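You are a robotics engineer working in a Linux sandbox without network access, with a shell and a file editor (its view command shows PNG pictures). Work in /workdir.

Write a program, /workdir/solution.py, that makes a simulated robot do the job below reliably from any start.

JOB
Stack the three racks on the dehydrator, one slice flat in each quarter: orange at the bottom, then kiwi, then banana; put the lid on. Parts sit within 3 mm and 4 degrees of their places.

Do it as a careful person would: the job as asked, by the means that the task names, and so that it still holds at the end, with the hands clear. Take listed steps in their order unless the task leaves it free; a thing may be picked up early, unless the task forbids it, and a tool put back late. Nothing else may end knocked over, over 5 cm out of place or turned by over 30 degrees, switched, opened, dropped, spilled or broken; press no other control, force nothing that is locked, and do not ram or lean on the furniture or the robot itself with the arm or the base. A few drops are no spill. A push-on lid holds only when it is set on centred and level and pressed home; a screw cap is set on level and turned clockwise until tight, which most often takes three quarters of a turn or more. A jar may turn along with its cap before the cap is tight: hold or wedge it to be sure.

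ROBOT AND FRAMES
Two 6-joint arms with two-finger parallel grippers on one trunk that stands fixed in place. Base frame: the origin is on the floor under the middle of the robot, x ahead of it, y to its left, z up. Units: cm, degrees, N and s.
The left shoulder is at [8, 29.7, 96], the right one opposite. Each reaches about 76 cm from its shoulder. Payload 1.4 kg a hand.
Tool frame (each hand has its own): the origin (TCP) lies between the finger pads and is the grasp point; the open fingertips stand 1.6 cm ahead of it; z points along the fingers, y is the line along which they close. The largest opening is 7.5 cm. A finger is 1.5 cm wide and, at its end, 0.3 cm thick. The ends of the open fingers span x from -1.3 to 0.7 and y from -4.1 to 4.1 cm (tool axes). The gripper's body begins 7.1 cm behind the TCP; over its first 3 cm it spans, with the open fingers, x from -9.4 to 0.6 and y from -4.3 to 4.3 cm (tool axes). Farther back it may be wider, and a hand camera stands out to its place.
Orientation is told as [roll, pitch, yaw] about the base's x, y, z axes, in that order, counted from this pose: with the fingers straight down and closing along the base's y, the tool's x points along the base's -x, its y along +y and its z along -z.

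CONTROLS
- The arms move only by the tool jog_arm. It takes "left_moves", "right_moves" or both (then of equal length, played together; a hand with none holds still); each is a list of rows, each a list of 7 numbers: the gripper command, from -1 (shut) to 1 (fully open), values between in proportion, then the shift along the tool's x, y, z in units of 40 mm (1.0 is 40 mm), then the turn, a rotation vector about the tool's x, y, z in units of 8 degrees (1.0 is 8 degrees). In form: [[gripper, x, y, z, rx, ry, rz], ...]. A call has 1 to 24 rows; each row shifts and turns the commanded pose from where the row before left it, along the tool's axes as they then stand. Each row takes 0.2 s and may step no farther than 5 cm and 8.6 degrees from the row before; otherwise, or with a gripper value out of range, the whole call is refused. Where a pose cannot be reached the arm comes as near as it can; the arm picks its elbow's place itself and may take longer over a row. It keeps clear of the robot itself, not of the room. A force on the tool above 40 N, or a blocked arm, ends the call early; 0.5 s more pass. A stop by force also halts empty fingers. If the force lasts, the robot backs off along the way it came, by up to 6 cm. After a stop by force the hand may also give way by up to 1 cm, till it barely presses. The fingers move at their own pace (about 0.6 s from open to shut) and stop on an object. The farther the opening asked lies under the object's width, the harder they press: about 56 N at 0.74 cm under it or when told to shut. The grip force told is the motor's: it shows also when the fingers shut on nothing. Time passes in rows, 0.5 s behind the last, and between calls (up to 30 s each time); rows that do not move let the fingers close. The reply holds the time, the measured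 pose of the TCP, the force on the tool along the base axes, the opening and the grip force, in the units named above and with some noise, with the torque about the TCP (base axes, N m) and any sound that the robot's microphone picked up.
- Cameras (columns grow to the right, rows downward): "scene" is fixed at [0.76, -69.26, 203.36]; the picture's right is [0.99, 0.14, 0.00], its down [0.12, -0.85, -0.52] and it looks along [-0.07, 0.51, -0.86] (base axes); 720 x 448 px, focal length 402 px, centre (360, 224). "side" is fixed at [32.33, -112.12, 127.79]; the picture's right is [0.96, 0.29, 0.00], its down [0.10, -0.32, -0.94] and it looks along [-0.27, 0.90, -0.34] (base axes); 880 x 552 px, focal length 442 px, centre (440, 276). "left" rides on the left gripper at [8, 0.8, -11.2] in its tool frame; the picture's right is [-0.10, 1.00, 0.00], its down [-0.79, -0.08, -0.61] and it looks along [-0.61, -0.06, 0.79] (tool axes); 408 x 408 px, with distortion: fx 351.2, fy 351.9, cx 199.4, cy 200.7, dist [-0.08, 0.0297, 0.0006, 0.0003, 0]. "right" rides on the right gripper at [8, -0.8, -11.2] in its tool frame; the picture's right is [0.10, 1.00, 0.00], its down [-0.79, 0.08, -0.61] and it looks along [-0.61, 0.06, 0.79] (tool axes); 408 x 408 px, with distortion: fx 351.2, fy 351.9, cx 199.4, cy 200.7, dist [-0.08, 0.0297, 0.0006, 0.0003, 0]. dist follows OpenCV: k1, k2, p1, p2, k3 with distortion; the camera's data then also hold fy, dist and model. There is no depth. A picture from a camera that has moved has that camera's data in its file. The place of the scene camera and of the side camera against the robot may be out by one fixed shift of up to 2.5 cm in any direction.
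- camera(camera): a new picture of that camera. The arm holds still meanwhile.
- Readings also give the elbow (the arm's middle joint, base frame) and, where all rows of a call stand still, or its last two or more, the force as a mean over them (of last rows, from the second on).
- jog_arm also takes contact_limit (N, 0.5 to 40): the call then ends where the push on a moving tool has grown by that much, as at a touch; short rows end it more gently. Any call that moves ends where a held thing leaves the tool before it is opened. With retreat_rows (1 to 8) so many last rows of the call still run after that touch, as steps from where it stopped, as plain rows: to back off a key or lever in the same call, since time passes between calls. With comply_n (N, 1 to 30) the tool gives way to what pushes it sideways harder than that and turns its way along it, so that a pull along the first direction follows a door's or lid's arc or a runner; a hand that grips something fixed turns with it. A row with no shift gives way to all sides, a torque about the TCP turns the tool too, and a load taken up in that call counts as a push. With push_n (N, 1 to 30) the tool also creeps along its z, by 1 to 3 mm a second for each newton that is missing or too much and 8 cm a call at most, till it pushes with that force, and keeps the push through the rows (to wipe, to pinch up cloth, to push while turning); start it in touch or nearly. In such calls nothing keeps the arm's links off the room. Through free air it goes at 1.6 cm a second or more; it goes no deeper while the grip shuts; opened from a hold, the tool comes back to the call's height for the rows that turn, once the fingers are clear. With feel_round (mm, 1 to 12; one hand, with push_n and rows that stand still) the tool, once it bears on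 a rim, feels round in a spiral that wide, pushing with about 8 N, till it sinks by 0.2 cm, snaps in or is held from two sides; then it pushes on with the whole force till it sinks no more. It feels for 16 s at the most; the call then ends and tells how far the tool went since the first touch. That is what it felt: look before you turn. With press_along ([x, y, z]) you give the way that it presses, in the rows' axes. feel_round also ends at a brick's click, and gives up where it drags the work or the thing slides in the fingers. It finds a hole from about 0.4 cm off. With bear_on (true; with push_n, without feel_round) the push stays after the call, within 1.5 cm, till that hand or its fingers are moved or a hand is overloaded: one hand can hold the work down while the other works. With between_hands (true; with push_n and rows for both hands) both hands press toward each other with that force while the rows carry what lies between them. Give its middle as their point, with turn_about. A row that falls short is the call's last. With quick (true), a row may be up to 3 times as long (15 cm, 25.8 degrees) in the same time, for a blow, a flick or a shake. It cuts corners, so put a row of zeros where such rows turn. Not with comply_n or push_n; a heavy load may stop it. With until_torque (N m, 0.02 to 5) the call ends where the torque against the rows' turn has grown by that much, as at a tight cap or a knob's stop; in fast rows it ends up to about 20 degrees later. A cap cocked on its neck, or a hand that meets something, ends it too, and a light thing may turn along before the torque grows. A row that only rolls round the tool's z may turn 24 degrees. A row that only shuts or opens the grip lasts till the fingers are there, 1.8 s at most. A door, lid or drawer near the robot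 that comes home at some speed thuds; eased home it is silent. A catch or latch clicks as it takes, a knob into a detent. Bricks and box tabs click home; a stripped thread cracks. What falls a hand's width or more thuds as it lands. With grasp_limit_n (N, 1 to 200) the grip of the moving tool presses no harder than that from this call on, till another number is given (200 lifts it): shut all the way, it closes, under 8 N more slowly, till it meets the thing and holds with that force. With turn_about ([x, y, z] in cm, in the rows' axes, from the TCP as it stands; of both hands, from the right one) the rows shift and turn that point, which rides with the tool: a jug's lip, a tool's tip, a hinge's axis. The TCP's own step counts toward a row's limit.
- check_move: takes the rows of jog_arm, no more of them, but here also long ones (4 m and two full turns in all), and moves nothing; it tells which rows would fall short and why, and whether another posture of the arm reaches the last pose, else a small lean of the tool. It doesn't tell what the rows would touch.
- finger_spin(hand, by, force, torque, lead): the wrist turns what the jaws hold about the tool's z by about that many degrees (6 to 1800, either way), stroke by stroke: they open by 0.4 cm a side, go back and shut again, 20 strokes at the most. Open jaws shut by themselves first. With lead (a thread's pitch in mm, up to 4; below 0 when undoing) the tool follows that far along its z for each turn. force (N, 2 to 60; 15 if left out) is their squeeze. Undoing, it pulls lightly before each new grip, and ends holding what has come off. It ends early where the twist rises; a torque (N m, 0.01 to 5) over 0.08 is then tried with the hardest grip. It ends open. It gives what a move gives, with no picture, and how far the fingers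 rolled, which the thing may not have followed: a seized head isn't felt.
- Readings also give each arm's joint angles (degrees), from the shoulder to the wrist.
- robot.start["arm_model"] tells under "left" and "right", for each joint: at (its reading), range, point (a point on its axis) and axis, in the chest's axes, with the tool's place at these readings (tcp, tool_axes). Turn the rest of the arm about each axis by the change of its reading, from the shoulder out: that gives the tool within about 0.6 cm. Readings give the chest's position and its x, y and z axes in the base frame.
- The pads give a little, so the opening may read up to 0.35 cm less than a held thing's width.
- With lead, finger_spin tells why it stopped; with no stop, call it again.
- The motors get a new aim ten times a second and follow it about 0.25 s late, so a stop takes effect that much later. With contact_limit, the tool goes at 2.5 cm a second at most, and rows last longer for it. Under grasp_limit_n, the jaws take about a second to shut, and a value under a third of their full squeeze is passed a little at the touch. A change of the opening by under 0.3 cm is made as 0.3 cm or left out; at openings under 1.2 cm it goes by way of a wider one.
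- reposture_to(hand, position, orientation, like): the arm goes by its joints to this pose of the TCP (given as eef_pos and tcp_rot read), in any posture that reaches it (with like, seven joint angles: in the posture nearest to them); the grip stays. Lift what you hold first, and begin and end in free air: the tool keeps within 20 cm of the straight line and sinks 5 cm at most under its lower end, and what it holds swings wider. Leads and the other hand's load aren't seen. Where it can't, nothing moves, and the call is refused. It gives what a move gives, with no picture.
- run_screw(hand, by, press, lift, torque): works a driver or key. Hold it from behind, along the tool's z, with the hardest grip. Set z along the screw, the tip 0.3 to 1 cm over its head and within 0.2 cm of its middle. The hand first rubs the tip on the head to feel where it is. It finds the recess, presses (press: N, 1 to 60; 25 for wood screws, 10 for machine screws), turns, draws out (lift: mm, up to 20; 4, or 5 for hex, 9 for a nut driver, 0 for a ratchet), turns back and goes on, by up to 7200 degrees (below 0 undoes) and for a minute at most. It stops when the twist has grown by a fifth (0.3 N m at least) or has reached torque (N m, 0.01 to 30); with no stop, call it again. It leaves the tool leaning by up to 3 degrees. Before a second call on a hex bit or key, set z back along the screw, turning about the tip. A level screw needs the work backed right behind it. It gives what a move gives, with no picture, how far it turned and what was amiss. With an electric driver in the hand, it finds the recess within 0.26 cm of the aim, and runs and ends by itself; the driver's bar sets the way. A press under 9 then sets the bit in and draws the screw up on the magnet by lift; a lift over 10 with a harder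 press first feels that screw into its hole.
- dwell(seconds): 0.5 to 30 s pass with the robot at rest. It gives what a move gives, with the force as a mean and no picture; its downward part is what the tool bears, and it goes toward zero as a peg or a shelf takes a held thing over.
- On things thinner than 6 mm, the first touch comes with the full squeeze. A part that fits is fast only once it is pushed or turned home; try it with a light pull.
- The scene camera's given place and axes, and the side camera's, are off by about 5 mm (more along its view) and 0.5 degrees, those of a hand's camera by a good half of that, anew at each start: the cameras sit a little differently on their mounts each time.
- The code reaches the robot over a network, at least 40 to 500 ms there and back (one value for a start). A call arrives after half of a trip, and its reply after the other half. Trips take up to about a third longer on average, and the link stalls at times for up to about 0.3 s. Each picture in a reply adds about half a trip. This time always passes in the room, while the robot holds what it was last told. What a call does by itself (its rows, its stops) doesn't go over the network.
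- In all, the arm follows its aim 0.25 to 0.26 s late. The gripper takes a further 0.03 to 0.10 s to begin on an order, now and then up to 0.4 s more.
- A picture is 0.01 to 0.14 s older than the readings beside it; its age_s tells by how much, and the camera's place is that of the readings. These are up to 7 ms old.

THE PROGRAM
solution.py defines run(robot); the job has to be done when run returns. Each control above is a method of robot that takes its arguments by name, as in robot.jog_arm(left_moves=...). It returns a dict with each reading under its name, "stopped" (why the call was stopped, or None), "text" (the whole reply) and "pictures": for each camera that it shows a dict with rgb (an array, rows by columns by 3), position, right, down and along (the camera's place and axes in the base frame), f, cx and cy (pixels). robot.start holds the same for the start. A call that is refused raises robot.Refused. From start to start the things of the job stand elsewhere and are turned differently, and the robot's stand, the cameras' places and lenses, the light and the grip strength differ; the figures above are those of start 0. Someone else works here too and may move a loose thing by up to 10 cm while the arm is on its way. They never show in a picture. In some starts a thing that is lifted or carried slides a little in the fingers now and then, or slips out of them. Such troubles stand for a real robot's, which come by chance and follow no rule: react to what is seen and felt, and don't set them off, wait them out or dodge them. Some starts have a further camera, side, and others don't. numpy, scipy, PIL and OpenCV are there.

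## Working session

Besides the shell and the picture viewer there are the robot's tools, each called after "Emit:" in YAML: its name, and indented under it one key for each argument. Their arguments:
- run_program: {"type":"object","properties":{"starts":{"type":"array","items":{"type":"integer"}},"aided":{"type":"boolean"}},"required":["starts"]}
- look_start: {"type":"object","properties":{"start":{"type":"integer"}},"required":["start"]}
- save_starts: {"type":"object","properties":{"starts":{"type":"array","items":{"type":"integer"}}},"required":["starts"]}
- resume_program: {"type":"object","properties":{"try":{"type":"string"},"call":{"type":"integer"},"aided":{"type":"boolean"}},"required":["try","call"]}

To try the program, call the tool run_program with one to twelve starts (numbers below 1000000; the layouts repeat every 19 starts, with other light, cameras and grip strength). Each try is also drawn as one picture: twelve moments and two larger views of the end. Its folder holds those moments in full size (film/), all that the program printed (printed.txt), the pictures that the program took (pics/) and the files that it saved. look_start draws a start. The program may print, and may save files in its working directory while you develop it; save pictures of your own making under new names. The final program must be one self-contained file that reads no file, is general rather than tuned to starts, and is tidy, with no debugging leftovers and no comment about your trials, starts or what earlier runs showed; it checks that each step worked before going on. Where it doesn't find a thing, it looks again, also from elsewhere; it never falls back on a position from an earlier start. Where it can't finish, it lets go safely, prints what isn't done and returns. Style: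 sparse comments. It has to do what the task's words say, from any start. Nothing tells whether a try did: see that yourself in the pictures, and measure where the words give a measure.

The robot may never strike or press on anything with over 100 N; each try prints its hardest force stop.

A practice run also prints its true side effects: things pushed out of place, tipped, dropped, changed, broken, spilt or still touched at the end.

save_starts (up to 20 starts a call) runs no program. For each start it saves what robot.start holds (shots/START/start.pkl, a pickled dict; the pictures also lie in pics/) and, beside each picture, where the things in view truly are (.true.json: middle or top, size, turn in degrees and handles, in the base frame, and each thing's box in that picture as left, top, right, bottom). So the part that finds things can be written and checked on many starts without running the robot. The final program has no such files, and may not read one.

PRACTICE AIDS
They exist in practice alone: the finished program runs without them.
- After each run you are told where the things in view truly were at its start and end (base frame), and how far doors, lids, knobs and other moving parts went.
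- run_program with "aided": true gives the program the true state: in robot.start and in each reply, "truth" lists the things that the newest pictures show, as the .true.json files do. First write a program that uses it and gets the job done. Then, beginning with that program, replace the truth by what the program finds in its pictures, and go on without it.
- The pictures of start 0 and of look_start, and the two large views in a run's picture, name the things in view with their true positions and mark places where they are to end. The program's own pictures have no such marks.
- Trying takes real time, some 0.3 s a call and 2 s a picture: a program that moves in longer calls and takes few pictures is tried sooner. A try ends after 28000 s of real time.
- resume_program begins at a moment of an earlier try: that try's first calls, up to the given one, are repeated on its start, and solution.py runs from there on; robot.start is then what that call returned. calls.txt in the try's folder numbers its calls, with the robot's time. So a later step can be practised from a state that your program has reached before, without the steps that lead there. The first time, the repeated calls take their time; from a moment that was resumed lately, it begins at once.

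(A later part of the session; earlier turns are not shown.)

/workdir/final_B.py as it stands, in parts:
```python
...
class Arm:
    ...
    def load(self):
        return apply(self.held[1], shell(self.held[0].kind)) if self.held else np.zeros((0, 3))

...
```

```bash
cd /workdir && cat src/arm.py src/room.py
```

```text
# ---------------------------------------------------------------- the arms

class Trouble(Exception):
    """A step did not work out."""


def reading(reply, hand):
    spin = Rotation.from_euler("xyz", reply[f"{hand}_tcp_rot"], degrees=True).as_matrix()
    return pose(spin @ FINGERS_DOWN, reply[f"{hand}_eef_pos"])


def camera_frame(picture):
    axes = np.array([picture["right"], picture["down"], picture["along"]]).T
    return pose(Rotation.from_matrix(axes).as_matrix(), picture["position"])


class Arm:
    """Moves one hand in true poses; `errors` holds what its readings are out by (joints, foot, tool)."""

    OPEN, UNLIMITED, TOUCH, SLACK = 7.5, 200, 9, 0.09
    SPREAD = np.concatenate([np.radians([1.5, 1.5, 1.5, 3, 3, 3]), [0.7] * 3, np.radians([0.7] * 3),
                             [0.4] * 3, np.radians([1.5] * 3)])

    def __init__(self, robot, hand):
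        start = robot.start
        self.robot, self.hand = robot, hand
        self.kin = Kinematics(start["arm_model"][hand], pose(np.array(start["chest axes"]).T, start["chest position"]))
        self.errors = np.zeros(18)
        self.swivel = self.kin.inverse(reading(start, hand))[0][0]
        self.take_in(start)
        self.aim = self.read
        self.lag = np.zeros(6)
        self.opening = self.OPEN
        self.cast = np.ones(3, np.float32)
        self.held = None
        self.mount = inv(self.read) @ camera_frame(start["pictures"][hand])

    def take_in(self, reply):
        """Keeps the readings; the first joint trails its motor by its slack, whichever way that last turned."""
        read, foot = reading(reply, self.hand), pose(None, self.kin.foot)
        motor = self.kin.inverse(read)[0][0]
        self.swivel = np.clip(self.swivel, motor - self.SLACK, motor + self.SLACK)
        trail = pose(rot(self.kin.axes[0] * math.radians(self.swivel - motor)))
        self.reply, self.read = reply, foot @ trail @ inv(foot) @ read

    @property
    def gap(self):
        return self.reply[f"{self.hand}_finger_gap"]

    @property
    def force(self):
        return np.linalg.norm(self.reply[f"{self.hand}_ft_force"])

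    @property
    def tool(self):
        return self.locate(self.read)[0]

    @property
    def load(self):
        return apply(self.held[1], shell(self.held[0].kind)) if self.held else np.zeros((0, 3))

    def locate(self, read):
        """The true pose for a reading, and the frames of the links."""
        joints = self.kin.inverse(read)[0]
        foot = pose(None, self.kin.foot)
        root = nudge(foot, self.errors[6:12]) @ inv(foot)
        links = [root @ frame for frame in self.kin.frames(joints + np.degrees(self.errors[:6]))]
        tool = links[-1] @ inv(self.kin.frames(joints)[-1]) @ read
        return nudge(tool, self.errors[12:]), links

    def sway(self, read, frame):
        """The true pose for a reading, and how each error moves a frame that rides on the hand."""
        tool, links = self.locate(read)
        frame = tool @ frame

        def about(centre, axis):
            return [*np.cross(axis, frame[:3, 3] - centre), *axis]

        columns = [about(apply(link, point), link[:3, :3] @ axis)
                   for link, point, axis in zip(links, self.kin.points, self.kin.axes)]
        for centre, axes in ((self.kin.foot, np.eye(3)), (tool[:3, 3], tool[:3, :3].T)):
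            columns += [[*axis, 0, 0, 0] for axis in axes] + [about(centre, axis) for axis in axes]
        return frame, np.kron(np.eye(2), frame[:3, :3].T) @ np.array(columns).T

    def reading_for(self, tool, rounds=3):
        read = tool
        for _ in range(rounds):
            read = read @ inv(self.locate(read)[0]) @ tool
        return read

    def margin(self, tool):
        return self.kin.margin(self.reading_for(tool, 1))

    def send(self, aims, **options):
        """Commands a list of poses, one to a row. Gives the reason if the robot stopped early."""
        for first in range(0, len(aims), 24):
            path = [self.aim, *aims[first:first + 24]]
            steps = [twist_between(a, b) for a, b in zip(path, path[1:])]
            rows = [[2 * self.opening / self.OPEN - 1, *(step[:3] / 4).tolist(), *(np.degrees(step[3:]) / 8).tolist()]
                    for step in steps]
            try:
                self.take_in(self.robot.jog_arm(**{f"{self.hand}_moves": rows}, **options))
            except self.robot.Refused as refusal:
                raise Trouble(f"a move of the {self.hand} arm was refused") from refusal
            self.aim = path[-1]
            if self.reply["stopped"]:
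                passed = [between(a, b, share) for a, b in zip(path, path[1:]) for share in np.linspace(0, 1, 21)]
                self.aim = min(passed, key=lambda aim: np.dot(distance(aim, self.read), (1, 0.1)))
                return self.reply["stopped"]
            if "out of reach" in self.reply["text"]:
                self.aim = self.read
                return "out of reach"
        return None

    def move(self, *goals, step=3.0, rest=0, **options):
        """Goes along straight lines through true poses."""
        aims, last = [], self.aim
        for goal in goals:
            aim = nudge(self.reading_for(goal), self.lag)
            far, angle = distance(last, aim)
            count = max(1, math.ceil(far / step), math.ceil(angle / min(2.4 * step, 7)))
            aims += [self.kin.unstretched(between(last, aim, (k + 1) / count)) for k in range(count)]
            last = aims[-1]
        return self.send(aims + [last] * rest, **options)

    def rise(self, by):
        """Goes up, and back along the fingers as far as the arm's reach calls for."""
        tools = [shifted(self.tool, by * UP - back * self.tool[:3, 2]) for back in np.linspace(0, by, 4)]
        self.move(next((tool for tool in tools if self.margin(tool) > 0), tools[-1]))

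    def creep(self, goal, step=1.5):
        """Goes to a pose next to things, and backs off if the hand comes to bear on one."""
        start = self.tool
        for limit in (8, 14, 22):
            stopped = self.move(goal, step=step, rest=1, contact_limit=limit)
            if self.force > self.TOUCH and (self.send([self.aim] * 3) or self.force > self.TOUCH):
                self.lag = np.zeros(6)
                self.move(start)
                raise Trouble(f"the {self.hand} hand met something")
            if not stopped:
                return
        raise Trouble(f"the {self.hand} arm was stopped")

    def reach(self, goal, within, step=1.5):
        """Goes to a pose and takes up what friction and sag leave between the command and the reading."""
        self.creep(goal, step)
        for attempt in range(5):
            miss = twist_between(self.tool, goal)
            if max(np.linalg.norm(miss[:3]), 10 * np.linalg.norm(miss[3:])) < within * (1 + attempt / 6):
                break
            self.lag = np.clip(self.lag + 0.7 * miss, -np.repeat([1.5, 0.06], 3), np.repeat([1.5, 0.06], 3))
            self.creep(goal)
        if distance(self.tool, goal)[0] > within + 0.6:
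            raise Trouble(f"the {self.hand} hand fell short")

    def haul(self, shift):
        """Moves the hand against a steady resistance, then takes the strain off."""
        start, easy, length = self.tool, self.lag, np.linalg.norm(shift)
        for _ in range(60):
            moved = (self.tool - start)[:3, 3]
            done = moved @ shift / length
            if done > length - 0.3 or self.force > 22 or moved[2] > 0.6:
                break
            # The soft arm rides up as it pulls, so it pulls on only while it is low.
            goal = shifted(start, shift * min(done + np.clip(0.6 - 2 * moved[2], 0, 0.6), length) / length)
            if self.send([nudge(self.aim, 0.8 * twist_between(self.tool, goal))] * 2):
                break
            note("haul", (self.tool - start)[:3, 3], twist_between(start, self.tool), self.reply[f"{self.hand}_ft_force"])
        self.lag = easy
        self.move(shifted(start, (self.tool - start)[:3, 3] * [1, 1, 0]), step=0.5, rest=1)

    def grip(self, opening, force=None):
        self.opening = min(opening, self.OPEN)
        self.send([self.aim] * (2 if force else 1), **({"grasp_limit_n": force} if force else {}))
        return self.gap

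    def pinch(self, opening):
        """Closes to an opening and then by the least step that the jaws make, so that they never stall on soft food."""
        before = self.grip(opening, self.UNLIMITED)
        for less in (0.21, 0.25):
            if self.grip(before - less) < before - 0.1:
                break
        note("pinch", before, self.gap, self.reply[f"{self.hand}_grasp_force"])

    def holds(self):
        """Whether the jaws bear on the part that was taken; a light grip needs several readings to tell."""
        if not self.held or self.gap > self.held[0].kind.width + 0.25:
            return False
        evidence = 0.0
        for _ in range(8):
            evidence += self.reply[f"{self.hand}_grasp_force"] - 0.22
            if abs(evidence) > 0.6:
                break
            self.send([self.aim])
        return evidence > 0

    def shoot(self):
        return self.robot.camera(camera=self.hand)["pictures"][self.hand], self.read, self.gap

    def view(self, picture, read, gap):
        view = View(picture, self.locate(read)[0] @ self.mount, self.cast)
        view.arm, view.read = self, read
        hide_hand(view, self.mount, gap)
        return view

    def look(self):
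        return self.view(*self.shoot())


# ---------------------------------------------------------------- calibration from what the hands see

class Place:
    """Where a part rests, level, until it is moved. `height` is that of its origin over the table."""

    def __init__(self, kind, frame, height=None):
        self.kind, self.height = kind, height or kind.origin
        self.sighting = self.in_rack = None
        self.fixes = 0
        self.put(frame)

    def put(self, frame):
        self.frame = levelled(frame)

    def fix(self, point):
        """Takes in a measurement of where it lies in its rack."""
        agrees = self.fixes and self.in_rack is not None and apart(point, self.in_rack) < 0.3
        self.in_rack, self.fixes = (point + self.in_rack) / 2 if agrees else point, self.fixes + 1

    @property
    def centre(self):
        return self.frame[:3, 3]

    @property
    def yaw(self):
        return heading(self.frame[:3, 0])

    @property
    def seen(self):
        """Its pose, tilt included, by the latest picture."""
        if self.sighting is None:
            return self.frame
        arm, read, local = self.sighting
        return arm.locate(read)[0] @ arm.mount @ local

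    @property
    def likely(self):
        """Its pose by the latest picture, with the distance drawn toward that of its known height."""
        seen = self.seen
        if self.sighting is None:
            return seen
        eye = (seen @ inv(self.sighting[2]))[:3, 3]
        return pose(self.frame[:3, :3], on_ray(eye, seen[:3, 3], (seen[2, 3] + self.centre[2]) / 2))


class Calibration:
    """Fits the errors of both arms, the table's height and the parts' places to all sightings."""

    PLAY = math.radians(0.09)

    def __init__(self, arms, table):
        self.arms, self.table = arms, table
        self.sightings, self.places, self.doubt = [], [], None

    def compare(self, place, arm, read, local, blur):
        """What a sighting misses its place by, how that depends on the unknowns, and its noise."""
        frame, sway = arm.sway(read, arm.mount @ local)
        own = 18 * len(self.arms)
        slope = np.zeros((6, own + 1 + 3 * len(self.places)))
        slope[:, 18 * self.arms.index(arm):][:, :18] = sway
        slope[2, own] = -1
        slope[[0, 1, 5], own + 1 + 3 * self.places.index(place) + np.arange(3)] = -1
        return twist_between(place.frame, frame), slope, blur + self.PLAY ** 2 * sway[:, :6] @ sway[:, :6].T

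    def add(self, place, fit):
        sighting = (place, fit.view.arm, fit.view.read, fit.local, np.linalg.inv(fit.info + fit.prior))
        if place in self.places:
            miss, slope, noise = self.compare(*sighting)
            level = np.ix_([0, 1, 5], [0, 1, 5])
            doubt = (slope @ self.doubt @ slope.T + noise)[level] + np.diag([0.05, 0.05, 0.003]) ** 2
            if miss[[0, 1, 5]] @ np.linalg.solve(doubt, miss[[0, 1, 5]]) > 25:
                note("moved", place.kind.name, miss)
                # What the other arm has seen of it since may belong to either place.
                ends = [k + 1 for k, earlier in enumerate(self.sightings) if earlier[:2] == sighting[:2]]
                self.release(place, max(ends, default=0))
                self.release(place)
        if place not in self.places:
            place.put(fit.frame)
            self.places.append(place)
        self.sightings.append(sighting)
        self.solve()

    def release(self, place, end=None):
        """Keeps the sightings of a part that leaves its place."""
        former = Place(place.kind, place.frame, place.height)
        self.sightings[:end] = [(former if seen is place else seen, *rest) for seen, *rest in self.sightings[:end]]
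        self.places = list(dict.fromkeys(sighting[0] for sighting in self.sightings))

    def ties_arms(self, place):
        """Whether one arm has seen a part in the same place before and after the other."""
        return len(list(itertools.groupby(arm for seen, arm, *_ in self.sightings if seen is place))) > 2

    def solve(self):
        own = 18 * len(self.arms)
        stiffness = np.concatenate([Arm.SPREAD] * len(self.arms) + [np.full(1 + 3 * len(self.places), 20.0)]) ** -2.0
        for leniency in (400, 25, 25):
            normal, pull = np.diag(stiffness), np.zeros(len(stiffness))
            pull[:own] = stiffness[:own] * np.concatenate([arm.errors for arm in self.arms])
            for place in self.places:
                place.frame[2, 3] = self.table + place.height
            for sighting in self.sightings:
                miss, slope, noise = self.compare(*sighting)
                weight = np.linalg.inv(noise)
                weight /= 1 + miss @ weight @ miss / leniency
                normal += slope.T @ weight @ slope
                pull += slope.T @ weight @ miss
            self.doubt = np.linalg.inv(normal)
            step = -self.doubt @ pull
            for arm, change in zip(self.arms, step[:own].reshape(-1, 18)):
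                arm.errors = arm.errors + change
            self.table += step[own]
            for place, (x, y, yaw) in zip(self.places, step[own + 1:].reshape(-1, 3)):
                place.frame = nudge(place.frame, np.array([x, y, step[own], 0, 0, yaw]))


# ---------------------------------------------------------------- keeping clear of things

RUN_IN = 6.0
PAD = np.array([0.1, 0.0, 1.25])
FINGER_SECTIONS = np.array([[1.6, -0.42, 0.3], [-0.95, -2.2, 0.74], [-4.1, -4.8, 2.1], [-6.15, -9.4, 2.4]])
HAND = np.array([[8.7, 0, -12.1, 1.9], *[[x, 0, -12.1, 0.8] for x in (0, 1.5, 3, 4.5, 6)],
                 *[[x, y, -7.7, 1.6] for x in (-1, -4.4, -7.8) for y in np.linspace(-3.8, 3.8, 5)],
                 *[[-4.4, 0, z, 3.8] for z in (-11, -14)], [-4.4, 0, -16.6, 5.0]])


def fingers(gap):
    points = []
    for across, outer, count in ((0, 0, 5), (1, 0, 9), (0, 1, 5), (1 / 3, 1, 3), (2 / 3, 1, 4), (1, 1, 11)):
        depth, back, thick = np.linspace(FINGER_SECTIONS[:-1], FINGER_SECTIONS[1:], count).reshape(-1, 3).T
        points += [np.column_stack([0.65 + across * (back - 0.65), side * (gap / 2 + outer * thick), depth]) for side in (-1, 1)]
    return np.unique(np.vstack(points), axis=0)


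def grasp_pose(point, yaw, lean):
    """The pads round an upright line, with the lowest corner of the fingers level with a point on it."""
    tool = tool_pose((0, 0, 0), yaw, lean)
    lowest = apply(tool, FINGER_BACK[:2])[:, 2].min()
    return shifted(tool, point - np.array([*apply(tool, PAD)[:2], lowest]))


def backed(tool, by):
    return tool @ pose(None, [0, 0, -by])


def shell(kind):
    """Points on the underside of a part, in its own axes."""
    if isinstance(kind, Fruit):
        return circle(kind.radius, -kind.origin, 12)
    return square_grid(np.linspace(-1, 1, 9), -kind.origin) * [*(Tray.half if kind is Tray else (HALF, HALF)), 1]


class Room:
    """The table, all that stands on it and the plate that bears the arms, as upright solids."""

    STAND = [0, 0, 89, 1, 0, 16.5, 45, 0, False]

    def __init__(self, places, table):
        self.table = table
        rows = [[*apply(place.frame, [x, y, top]), *place.frame[:2, 0], half_x, half_y, radius, floor]
                for place in places for x, y, half_x, half_y, radius, top, floor in place.kind.solids]
        self.solids = np.array([[0, 0, table, 1, 0, 500, 500, 0, True], self.STAND, *rows], float)

    def distances(self, points):
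        x, y, top, cos, sin, half_x, half_y, radius, _ = self.solids.T
        dx, dy = points[:, :1] - x, points[:, 1:2] - y
        u, v = abs(dx * cos + dy * sin) - half_x, abs(dy * cos - dx * sin) - half_y
        aside = np.hypot(np.maximum(u, 0), np.maximum(v, 0)) + np.minimum(np.maximum(u, v), 0) - radius
        above = points[:, 2:] - top
        return np.hypot(np.maximum(aside, 0), np.maximum(above, 0)) + np.minimum(np.maximum(aside, above), 0)

    def elbow_room(self, points):
        """How far each point is from anything but the table."""
        return self.distances(points)[:, 1:].min(axis=1)

    def hides(self, eye, point, margin=0.3):
        """Whether something tall stands between a camera and a point."""
        distances = self.distances(np.linspace(point + 0.5 * UP, eye, 40))
        return bool((distances[:, self.solids[:, 2] > point[2] + 1.5] < margin).any())

    def clearance(self, arm, tool, gap=None):
        """The least distance from a hand, its forearm and its load to anything; with a gap, for the empty hand."""
        near = np.vstack([fingers(arm.opening), arm.load]) if gap is None else fingers(gap)
        links = arm.kin.frames(arm.kin.inverse(tool)[0])
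        forearm = np.linspace(apply(links[2], arm.kin.points[3]), apply(links[2], arm.kin.points[2]), 6)
        balls = np.vstack([apply(tool, HAND[:, :3]), forearm])
        radii = np.concatenate([HAND[:, 3], np.full(6, 5.0)])
        return min((self.distances(apply(tool, near)) + self.solids[:, -1]).min(),
                   (self.distances(balls).min(axis=1) - radii).min())

    def way_in(self, arm, grasp, gap):
        """The least clearance of an empty hand that runs in to a grasp along its fingers."""
        return min(self.clearance(arm, backed(grasp, by), gap) for by in np.linspace(0, RUN_IN, 4))

    def route(self, arm, goal):
        """Poses that lead up, round the shoulder and down to a goal, no higher than need be."""
        start, foot = arm.tool, arm.kin.foot * [1, 1, 0]
        ends = [self.clearance(arm, end) - 0.2 for end in (start, goal)]
        if ends[1] < -0.2:
            raise Trouble(f"there is no room for the {arm.hand} hand")
        reach = min(0.3, arm.margin(start) - 0.2, arm.margin(goal) - 0.2)

        def drawn_in(tool, veer=0):
            for _ in range(25):
                if arm.margin(tool) >= reach:
                    break
                tool = shifted(tool, turn(heading(tool[:3, 3] - foot) + veer) @ [-0.7, 0, 0])
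            return tool

        def climb(end, height):
            rise = max(height - end[2, 3], 0)
            straight = [shifted(end, UP * by) for by in np.linspace(0, rise, math.ceil(rise / 2) + 1)]
            if all(arm.margin(tool) >= reach for tool in straight):
                return straight
            return max(([drawn_in(tool, veer) for tool in straight] for veer in (0, 45, -45)),
                       key=lambda tools: round(min(2, *(self.clearance(arm, tool) for tool in tools)), 1))

        def arc(a, b):
            swivels = [heading(end[:3, 3] - foot) for end in (a, b)]
            a, b = (pose(turn(-swivel)) @ shifted(end, -foot) for end, swivel in zip((a, b), swivels))
            sweep = wrap(swivels[1] - swivels[0])
            far, angle = distance(a, b)
            count = math.ceil(max(math.hypot(far, math.radians(sweep) * max(a[0, 3], b[0, 3])) / 2.8, (angle + abs(sweep)) / 6.5, 1))
            return [drawn_in(pose(turn(swivels[0] + sweep * share), foot) @ between(a, b, share))
                    for share in np.arange(1, count + 1) / count]

        for wanted, height in itertools.product((2.0, 1.0, 0.4), self.table + np.arange(0, 40, 2.0)):
            if 0 < height - self.table and height <= min(start[2, 3], goal[2, 3]):
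                continue
            up, down = climb(start, height), climb(goal, height)[::-1]
            legs = up[1:], arc(up[-1], down[0]), down[1:]
            needs = np.minimum([ends[0], max(max(ends) + 1.5, 1), ends[1]], wanted) - np.array([0.3, 0, 0.3]) * (wanted < 1)
            if all(self.clearance(arm, tool) >= need and arm.margin(tool) >= reach - 0.3
                   for leg, need in zip(legs, needs) for tool in leg):
                return [tool for leg in legs for tool in leg]
        raise Trouble(f"the {arm.hand} arm has no free way")

    def viewpoints(self, arm, point, away, turned=0.0, slant=0.0):
        """Free poses from which the hand's camera has a point that far off, the steepest first."""
        ray = arm.mount[:3, :3] @ rot([math.radians(10), 0, 0]) @ UP
        radial, found = heading(point - arm.kin.foot), []
        for lean, yaw, roll in itertools.product(range(-15, 60, 5), (0, -15, 15, -30, 30), (0, -90, 90)):
            tool = tool_pose((0, 0, 0), radial + turned + yaw, lean) @ pose(turn(roll))
            flat = math.degrees(math.acos(-tool[2, :3] @ ray))
            cost = abs(flat - 28 - slant) + 3 * max(flat - 55, 0) + 0.4 * abs(yaw) + 0.3 * abs(roll)
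            found += [(cost + 60 * abs(stretch - 1), shifted(tool, point - apply(tool, arm.mount[:3, 3] + stretch * away * ray)))
                      for stretch in (1.0, 0.85, 1.2, 1.45)]
        for _, tool in sorted(found, key=lambda entry: entry[0]):
            if arm.margin(tool) > 1 and self.clearance(arm, tool) > 2.5:
                yield tool
```

```bash
cd /workdir && cat src/dbg.py; cat mk.sh; grep -n -A14 "PULL lid" runs/043_start228/notes.txt | cut -c1-260 | head -60
```

```text
import pickle, traceback
LOG, MEAS, THINGS = [], [], []
CLOCK = [0.0, 0, 0]
np.set_printoptions(precision=2, suppress=True, linewidth=200)

def note(*a):
    out = []
    for x in a:
        if isinstance(x, np.ndarray) and x.shape == (6,): x = np.concatenate([x[:3] * 10, np.degrees(x[3:])]).round(1)
        out.append('%.2f' % x if isinstance(x, (float, np.floating)) else str(x))
    open('notes.txt', 'a').write('[%d %.0f p%d] ' % (CLOCK[1], CLOCK[0], CLOCK[2] - 1) + ' '.join(out) + '\n')

class Spy:
    def __init__(self, robot):
        self.r = robot; self.start = robot.start; self.Refused = robot.Refused; LOG.append(('start', {}, robot.start))
    def __getattr__(self, name):
        def call(**kw):
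            r = getattr(self.r, name)(**kw); CLOCK[1] += 1; CLOCK[0] = r.get('time', CLOCK[0]); kept = r
            if name == 'camera':
                p = r['pictures'][kw['camera']]; cv2.imwrite('p%d.png' % CLOCK[2], np.asarray(p['rgb'])[..., ::-1])
                kept = {**r, 'pictures': {kw['camera']: {**p, 'rgb': 'p%d.png' % CLOCK[2]}}}
            LOG.append((name, kw, kept))
            if r.get('stopped') and 'as much as was asked' not in r['stopped']: note('STOP', r['stopped'])
            sound = [l for l in r.get('text', '').split('\n') if 'sound' in l or 'hear' in l or 'microphone' in l]
            if sound: note('SOUND', *sound)
            if name == 'camera': CLOCK[2] += 1
            return r
        return call

def dump():
    pickle.dump(LOG, open('log.pkl', 'wb')); pickle.dump(MEAS, open('meas.pkl', 'wb'))

def truth_near(frame, kind):
    name = 'base' if kind is Base else 'lid' if kind is Lid else kind.name
    ts = [t for t in LOG[-1][2].get('truth', []) if name in t['name']]
    return min(ts, key=lambda t: np.linalg.norm(np.array(t['centre']) - frame[:3, 3]), default=None)

def told_near(frame, kind):
    t = truth_near(frame, kind)
    return t and 'T%s %d t%d' % (t['centre'], t['yaw'] % 90, t['tilt'])

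def check(frame, kind):
    t = truth_near(frame, kind)
    return t and 'err%s t%d' % (((frame[:3, 3] - [*t['centre'][:2], (t['foot_top_z'][0] + t['foot_top_z'][1] - t['size'][2]) / 2 + kind.origin]) * 10).round(), t['tilt'])

def true_offset(frame, kind):
    t, r = truth_near(frame, kind), truth_near(frame, Rack)
    return t and r and ((turn(-r['yaw']) @ (np.array(t['centre']) - r['centre']))[:2], t['tilt'], round(t['foot_top_z'][0] - r['foot_top_z'][0], 1))

def spy_measure(owner, kind_of):
    inner = owner.__dict__['measure']; inner = getattr(inner, '__func__', inner)
    def measure(self, view, guess, *a, **k):
        fit = inner(self, view, guess, *a, **k)
        MEAS.append(dict(kind=self.name, pic=CLOCK[2] - 1, frame=view.frame, guess=guess, free=np.packbits(view.free), cast=getattr(view, 'arm').cast, kw=k, sig=float(view.gray[:9, :9].sum()),
                         fit=fit and (fit.frame, fit.share, fit.count, getattr(fit, 'lead', None))))
        return fit
    owner.measure = measure if owner is Fruit else classmethod(measure)
for _k in (Rack, Lid, Fruit): spy_measure(_k, None)

import io
NAMES = dict(Base=Base, Rack=Rack, Lid=Lid, Tray=Tray, Place=Place, Arm=Arm, Calibration=Calibration, Kinematics=Kinematics, Job=Job, ORANGE=ORANGE, KIWI=KIWI, BANANA=BANANA)
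class Saver(pickle.Pickler):
    def persistent_id(self, o):
        if isinstance(o, Spy): return 'robot'
        return next((k for k, v in NAMES.items() if v is o), None)
class Loader(pickle.Unpickler):
    def persistent_load(self, k): return NAMES[k]
def checkpoint(job):
    shots, job.shots = job.shots, {a: [] for a in job.arms}
    Saver(open('ck%d.pkl' % CLOCK[1], 'wb')).dump(job); job.shots = shots; note('ck')
_persist = Job.persist
def persist(self, step, *a, **k):
    def both(): checkpoint(self); return step()
    return _persist(self, both, *a, **k)
Job.persist = persist
RESUME, EXP = None, None

def run(robot):
    robot = NAMES['robot'] = Spy(robot)
    try:
        job = Loader(open(RESUME, 'rb')).load() if RESUME else Job(robot)
        try:
            if EXP: EXP(job)
            elif RESUME:
                CLOCK[1] = int(RESUME.split('ck')[-1][:-4])
                for kind, fruit in LAYERS[len(job.stack) - 1:]: job.persist(functools.partial(job.add, kind, fruit))
            else: job.do()
            note('DONE')
        except Trouble as t:
            note('GAVE UP', t); print('gave up', t)
        for arm in job.arms: job.park(arm)
    except Exception:
        note(traceback.format_exc()); print(traceback.format_exc()[-300:])
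    finally:
        dump()
#!/bin/bash
cd /workdir; ./build.sh kin see models parts find arm room table plan job dbg "$@"
250:[545 951 p117] PULL lid [75.63  2.42 75.31] [-3.13  2.83  0.04] 40.00
251-[549 965 p118] pulled [-2.41  2.13  0.11] [3.1, -1.9, 4.1]
252-[553 974 p119] drawn [-2.99  1.5   0.14]
253-[553 974 p119] ck
254-[556 981 p120] FINAL [ 0.7  -0.44] [-0.13  0.44] [ 0.63 -0.3 ] [ 0.15 -0.17]
255-[556 981 p120] MOVE lid left 4.94 lean 56 [72.64  3.91 75.46] to [50.76  3.39 75.8 ]  False
256-[558 992 p121] seen lid [ 1.9  0.4  1.4 -0.2 -0.3  0.1] None
257-[558 992 p121] TROUBLE the hand cannot get at the lid
258-[558 992 p121] ck
259-[560 998 p122] FINAL [ 0.75 -0.48] [-0.11  0.43] [ 0.66 -0.38] [ 0.18 -0.13]
260-[560 998 p122] MOVE lid left 3.03 lean 56 [72.7   4.07 75.39] to [50.76  3.39 75.8 ]  False
261-[562 1009 p123] seen lid [ 1.8  0.3  1.9 -0.2 -0.4  0.2] None
262-[562 1009 p123] TROUBLE the hand cannot get at the lid
263-[562 1009 p123] ck
264-[564 1015 p124] FINAL [ 0.75 -0.46] [-0.11  0.41] [ 0.67 -0.48] [0.29 0.01]
```

```bash
cd /workdir && sed -n 262,300p runs/043_start228/notes.txt | cut -c1-220; cat src/kin.py | sed -n 75,162p; cat ck.py; ls runs/044_start245 runs/044_start245/film; tail -3 runs/044_start245/calls.txt | cut -c1-300
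```

```text
[562 1009 p123] TROUBLE the hand cannot get at the lid
[562 1009 p123] ck
[564 1015 p124] FINAL [ 0.75 -0.46] [-0.11  0.41] [ 0.67 -0.48] [0.29 0.01]
[564 1015 p124] MOVE lid left 1.28 lean 56 [72.71  4.17 75.37] to [50.76  3.39 75.8 ]  False
[566 1026 p125] seen lid [ 2.1  0.6  1.7 -0.3 -0.4  0. ] None
[566 1026 p125] TROUBLE the hand cannot get at the lid
[566 1026 p125] ck
[568 1032 p126] FINAL [ 0.77 -0.44] [-0.07  0.4 ] [ 0.69 -0.42] [ 0.26 -0.08]
[568 1032 p126] MOVE lid left -0.51 lean 56 [72.71  4.24 75.34] to [50.76  3.39 75.8 ]  False
[570 1043 p127] seen lid [ 0.9 -0.4  1.6 -0.1 -0.4  0.1] None
[577 1053 p127] at grasp [ 2.7  0.2  0.7  0.   0.2 -0.1] lag [14.1  1.9 -0.9 -0.3  3.1 -0.2] F [-1.4, -0.8, 3.1]
[583 1062 p128] load none None 27.70
[587 1067 p128] lower [-1.6  0.7  0.2 -0.2  0.2 -0. ] 0.12 F [-1.0, 1.3, -1.2]
[588 1069 p128] lower [ 2.7  0.9  3.5 -0.3  0.1 -0.1] -0.41 F [-0.6, 1.1, -1.0]
[589 1069 p129] load none None 27.00
[593 1075 p130] ck
[595 1079 p131] FINAL [ 0.75 -0.48] [-0.06  0.39] [ 0.71 -0.43] [ 0.28 -0.13]
[595 1079 p131] MOVE lid left 7.43 lean 20 [50.48  3.52 75.82] to [50.56 28.18 93.02]  True
[597 1086 p132] seen lid [-0.1  1.1 -0.3  0.1 -0.   0. ] None
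[600 1092 p132] at grasp [ 0.2  0.5 -0.3 -0.1  0.1 -0.1] lag [-0.2  1.2  1.8 -0.1 -0.   0.2] F [-1.4, 1.3, 0.6]
[605 1101 p133] load 0.95 63 [-0.5  0.1  0.4  0.2 -0.  -0.1] None 26.90
[609 1106 p133] lower [-0.8  0.3 -1.4  0.1 -0.1 -0.1] 0.16 F [2.5, 0.5, -2.0]
[610 1108 p133] lower [-0.6  0.3 -0.   0.1 -0.1  0. ] 0.02 F [1.9, -0.6, 2.2]
[611 1108 p134] load 0.94 62 [-0.   0.   0.  -0.   0.2  0. ] None 26.40
[611 1108 p134] sits [0.06 0.01 0.02] [0.01 0.01 0.04 0.04] T[49.5, 28.7, 90.4] 5 t0 T[49.5, 28.6, 78.2] 5 t0
[613 1110 p134] ck
[617 1113 p136] sits [0.12 0.26 0.  ] [ 0.01  0.02 -0.   -0.01] T[49.5, 28.7, 90.4] 5 t0 T[49.5, 28.6, 78.2] 5 t0
[617 1113 p136] DONE
def tool_pose(position, yaw, lean):
    """Fingers leaning from straight down toward the heading `yaw`, closing level."""
    return pose(turn(yaw) @ rot([0, -math.radians(lean), 0]) @ FINGERS_DOWN, position)


def between(a, b, share):
    spin = rotvec(a[:3, :3].T @ b[:3, :3])
    return pose(a[:3, :3] @ rot(spin * share), a[:3, 3] + share * (b[:3, 3] - a[:3, 3]))


def distance(a, b):
    """Centimetres and degrees between two poses."""
    angle = np.linalg.norm(rotvec(a[:3, :3].T @ b[:3, :3]))
    return float(np.linalg.norm(a[:3, 3] - b[:3, 3])), math.degrees(angle)


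class Kinematics:
    """Closed-form model of one arm: a swivel, three parallel joints and a two-axis wrist."""

    JOINTS = [0, 1, 3, 4, 5, 6]

    def __init__(self, model, chest):
        def column(name):
            return np.array([model[name][j] for j in self.JOINTS], float)

        self.at, self.range = column("at"), column("range")
        self.points = apply(chest, column("point"))
        axes = column("axis") @ chest[:3, :3].T
        self.axes = axes / np.linalg.norm(axes, axis=1, keepdims=True)
        tool = Rotation.from_matrix(np.array(model["tool_axes"]).T).as_matrix()
        self.home = chest @ pose(tool, model["tcp"])
        self.foot = self.points[0]
        self.wrist = apply(inv(self.home), self._wrist_centre())
        self.shoulder_out = np.linalg.norm((self.points[1] - self.foot)[:2])
        self.upper, self.fore = np.linalg.norm(np.diff(self.points[1:4], axis=0), axis=1)
        self.link = np.linalg.norm(self._wrist_centre() - self.points[3])
        self.signs = np.sign([self.axes[0][2], 1, 1, 1, 1, 1])
        self.zero = self._angles(self.home)[0]
        for j in range(1, 6):
            nudged = self._angles(self.forward(self.at + np.eye(6)[j]))[0]
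            self.signs[j] = np.sign(wrap(nudged[j] - self.zero[j]))

    def _wrist_centre(self):
        return self.points[4] + self.axes[4] * ((self.points[5] - self.points[4]) @ self.axes[4])

    def frames(self, joints):
        out, frame = [], np.eye(4)
        for point, axis, angle in zip(self.points, self.axes, np.radians(joints - self.at)):
            spin = rot(axis * angle)
            frame = frame @ pose(spin, point - spin @ point)
            out.append(frame)
        return out

    def forward(self, joints):
        return self.frames(joints)[-1] @ self.home

    def _angles(self, tool):
        centre = apply(tool, self.wrist)
        swivel = heading(centre - self.foot)
        local = turn(-swivel) @ tool[:3, :3]
        along = local[:, 2]
        side = math.asin(np.clip(along[1], -1, 1))
        pitch = math.atan2(along[0], -along[2])
        radial = np.array([math.cos(pitch), 0, math.sin(pitch)])
        roll = math.atan2(radial @ local[:, 1], -radial @ local[:, 0])
        out = np.linalg.norm((centre - self.foot)[:2]) - self.shoulder_out - self.link * math.sin(pitch)
        up = centre[2] - self.points[1][2] + self.link * math.cos(pitch)
        span = math.hypot(out, up)
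        cosine = (span ** 2 - self.upper ** 2 - self.fore ** 2) / (2 * self.upper * self.fore)
        bend = math.acos(np.clip(cosine, -1, 1))
        lift = math.atan2(up, out) + math.atan2(self.fore * math.sin(bend), self.upper + self.fore * math.cos(bend))
        angles = [swivel, *np.degrees([lift, bend, pitch - lift + bend, side, roll])]
        return np.array(angles), self.upper + self.fore - span

    def inverse(self, tool):
        """Joint readings for a pose, and the centimetres of reach left over."""
        angles, slack = self._angles(tool)
        return self.at + self.signs * wrap(angles - self.zero), slack

    def unstretched(self, tool):
        """A pose drawn in by what the arm is too short for it."""
        return shifted(tool, turn(heading(tool[:3, 3] - self.foot))[:, 0] * min(self.inverse(tool)[1] - 0.05, 0))

    def margin(self, tool):
        """How far a pose lies inside the workspace, in centimetres or fifths of degrees."""
        joints, slack = self.inverse(tool)
        room = np.minimum(joints - self.range[:, 0], self.range[:, 1] - joints).min()
        return min(slack, room / 5)
import os,sys,pickle
sys.path.insert(0,'/workdir')
import solution as S
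from solution import *
S.note=lambda *a: None
def load_ck(path):
    S.NAMES['robot']=None
    return S.Loader(open(path,'rb')).load()
runs/044_start245:
calls.txt
film
film.png
pics
printed.txt
solution.py

runs/044_start245/film:
00_0s.png
01_61s.png
02_169s.png
03_289s.png
04_458s.png
05_878s.png
06_1087s.png
07_1490s.png
08_1843s.png
09_2272s.png
10_3107s.png
11_3307s.png
1354 3299.6 s camera
1355 3305.5 s jog_arm
1356 3306.9 s jog_arm
```

View /workdir/runs/044_start245/film.png

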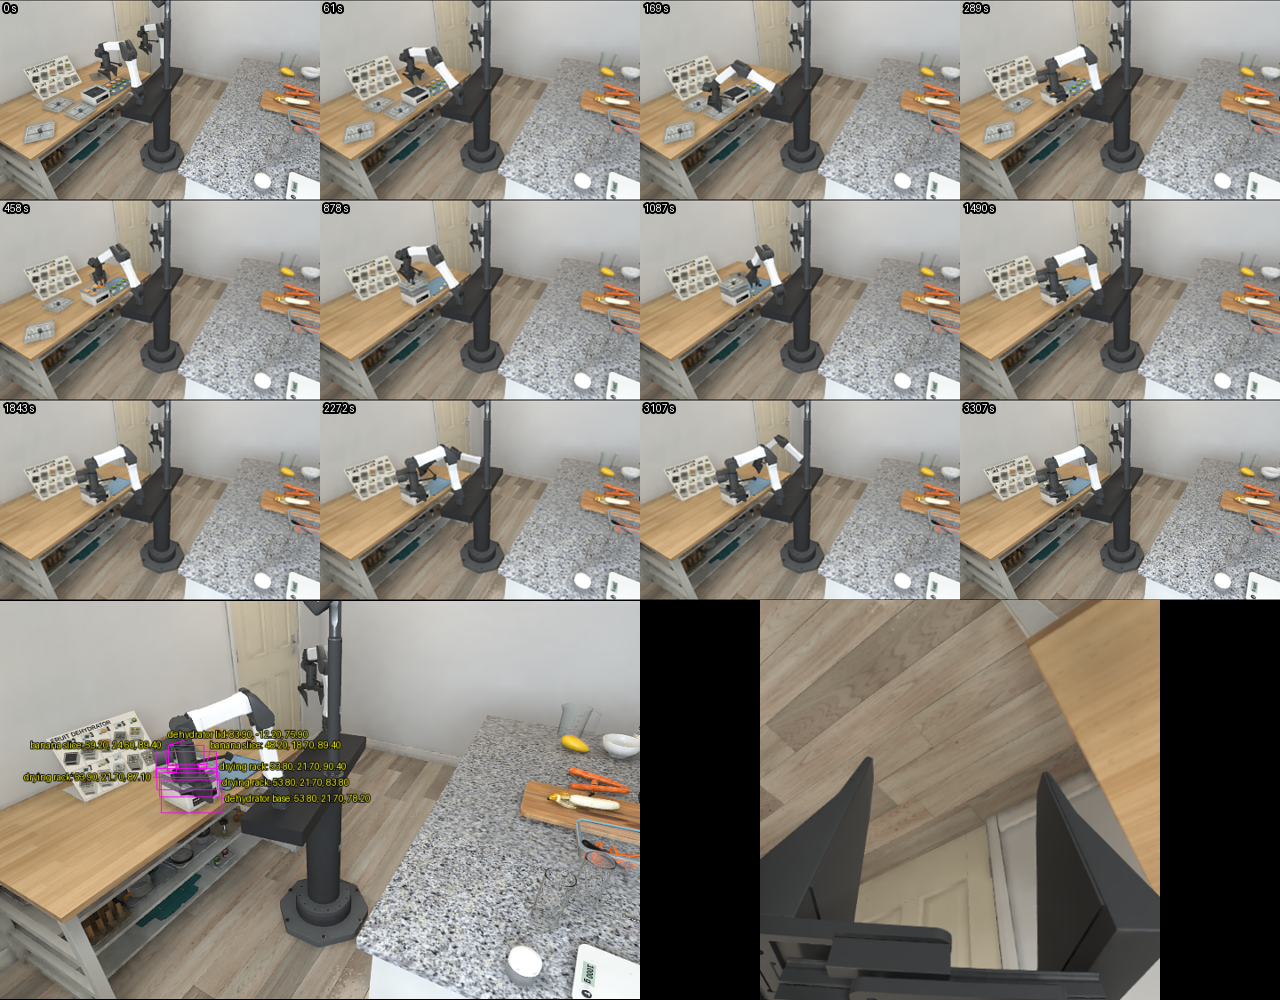

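```bash
cd /workdir && ls runs/044_start245/pics | wc -l; ls runs/044_start245/pics | tail -8; cat runs/044_start245/pics/$(ls runs/044_start245/pics | grep json | tail -1); cat runs/044_start245/printed.txt; ls runs | grep -E "start(17|36|55|74|93|112|207|226|245)$"; cat sh.py; for s in 17 36; do cat shots/$s/pics/*scene.true.json | python3 -c "
import json,sys
d=json.load(sys.stdin)
for t in (d if isinstance(d,list) else d.get('things',d)):
    if 'slice' not in t['name']: print(t['name'],t.get('centre'),t.get('yaw'))
"; done
```

```text
686
983_right.json
983_right.png
985_right.json
985_right.png
989_left.json
989_left.png
993_right.json
993_right.png
{"position": [57.79, -18.18, 82.93], "right": [-0.3049, 0.9497, -0.0715], "down": [-0.0243, 0.0672, 0.9974], "along": [0.9521, 0.3057, 0.0026], "f": 351.2, "cx": 199.4, "cy": 200.7, "fy": 351.9, "dist": [-0.08, 0.0297, 0.0006, 0.0003, 0], "model": "radial", "age_s": 0.044}Stopped because too many tries failed. Not done: the lid over the banana.
025_start17
027_start17
028_start17
033_start55
037_start74
039_start207
043_start226
044_start245
from off import *
import sys
run=(int(sys.argv[1]),int(sys.argv[2])); R=Run(run); ims=[]
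for pic in map(int,sys.argv[3:]):
    im=cv2.resize(R.pic(pic)['rgb'],None,fx=1.25,fy=1.25,interpolation=cv2.INTER_CUBIC); info=[]
    for kind in KINDS.values():
        for m in R.of(pic,kind.name):
            v=R.view(m); F=m['fit'][0] if m['fit'] else m['guess']; L=inv(v.frame)@F; eye=inv(L)[:3,3]; col=(0,255,0) if m['fit'] else (255,0,0)
            pts=np.vstack([circle(1.3,2.65),square_marks(8.1,.6,1)[:,:3]]) if kind is Rack else kind.marks(eye) if kind is Lid else kind.marks(eye,kind.width)
            draw(v,L,pts,col,im,z=1.25); info.append(kind.name[0]+(':%.2f/%d'%m['fit'][1:3] if m['fit'] else ':-'))
    print(pic,*info); cv2.putText(im,str(pic),(5,20),0,.6,(255,0,0),2); ims.append(im[:380])
save('g',grid(ims,3))
dehydrator base [53.8, 21.7, 78.2] -106.0
drying rack [53.9, 42.9, 76.0] -101.0
drying rack [77.8, 41.2, 76.0] -92.0
drying rack [64.1, 73.0, 76.0] -47.0cat: 'shots/36/pics/*scene.true.json': No such file or directory
Traceback (most recent call last):
  File "<string>", line 3, in <module>
    d=json.load(sys.stdin)
json.decoder.JSONDecodeError: Expecting value: line 1 column 1 (char 0)
```

```bash
cd /workdir && cat > u1.py <<'E'
import sys,glob,json,cv2,numpy as np,os
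run=sys.argv[1]; a,b=int(sys.argv[2]),int(sys.argv[3]); hand=sys.argv[4] if len(sys.argv)>4 else '*'
fs=sorted(glob.glob(f'runs/{run}/pics/*_{hand}.png'),key=lambda f:int(os.path.basename(f).split('_')[0]))
fs=[f for f in fs if a<=int(os.path.basename(f).split('_')[0])<=b][:20]
ims=[]
for f in fs:
    j=json.load(open(f[:-4]+'.json')); im=cv2.resize(cv2.imread(f),(300,300)); cv2.putText(im,os.path.basename(f)[:-4],(3,15),0,.5,(0,0,255),2); ims.append(im)
    print(os.path.basename(f)[:-4],j['position'],np.round(j['along'],2))
while len(ims)%5: ims.append(ims[0]*0)
cv2.imwrite('v/g.png',np.vstack([np.hstack(ims[i:i+5]) for i in range(0,len(ims),5)]))
E
python3 u1.py 044_start245 560 800 right; grep -n -i " lid" runs/043_start226/notes.txt | cut -c1-200 | head -20
```

```text
564_right [25.03, -22.4, 87.67] [ 0.83  0.39 -0.4 ]
575_right [25.91, -29.13, 83.15] [ 0.72  0.69 -0.13]
589_right [35.67, -3.74, 83.79] [ 0.7   0.71 -0.12]
600_right [35.45, -3.64, 84.2] [ 0.7   0.7  -0.12]
641_right [53.52, -23.06, 86.43] [ 0.94  0.23 -0.25]
650_right [56.85, -19.35, 83.88] [ 0.95  0.3  -0.08]
658_right [64.95, -33.34, 93.37] [ 0.22  0.65 -0.72]
660_right [50.41, -30.41, 92.27] [ 0.84  0.32 -0.45]
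662_right [59.54, -28.16, 90.23] [ 0.58  0.47 -0.66]
664_right [51.02, -26.45, 90.57] [ 0.88  0.17 -0.45]
673_right [57.54, -18.05, 82.91] [0.95 0.31 0.  ]
680_right [51.53, -27.0, 91.52] [ 0.89  0.17 -0.42]
682_right [50.9, -30.54, 92.25] [ 0.85  0.3  -0.44]
684_right [60.05, -28.59, 90.51] [ 0.59  0.46 -0.66]
686_right [64.06, -35.99, 96.0] [ 0.22  0.64 -0.73]
695_right [57.31, -18.92, 83.83] [ 0.95  0.3  -0.07]
704_right [51.03, -26.69, 91.48] [ 0.89  0.17 -0.43]
706_right [50.63, -30.39, 92.31] [ 0.85  0.31 -0.44]
708_right [59.69, -28.57, 90.39] [ 0.58  0.47 -0.66]
710_right [51.26, -26.66, 90.73] [ 0.88  0.16 -0.45]
19:[58 118 p24] found lid 1.00 59 [ 78.81 -19.45  75.17] 0.84
253:[564 1112 p115] PULL lid [ 78.7  -19.21  75.45] [-9.46 -7.62  0.05] 37.00
258:[578 1156 p118] MOVE lid right 6.21 lean 44 [ 69.49 -24.71  75.53] to [50.81 -0.67 75.93]  False
259:[582 1172 p119] seen lid [-0.6 -0.6 -0.2 -0.   0.  -0.1] None
267:[605 1213 p123] MOVE lid left 7.22 lean 24 [51.04 -0.55 75.96] to [54.   21.29 93.16]  True
268:[607 1220 p124] seen lid [ 0.5 -0.6 -0.  -0.1 -0.1  0.1] None
```

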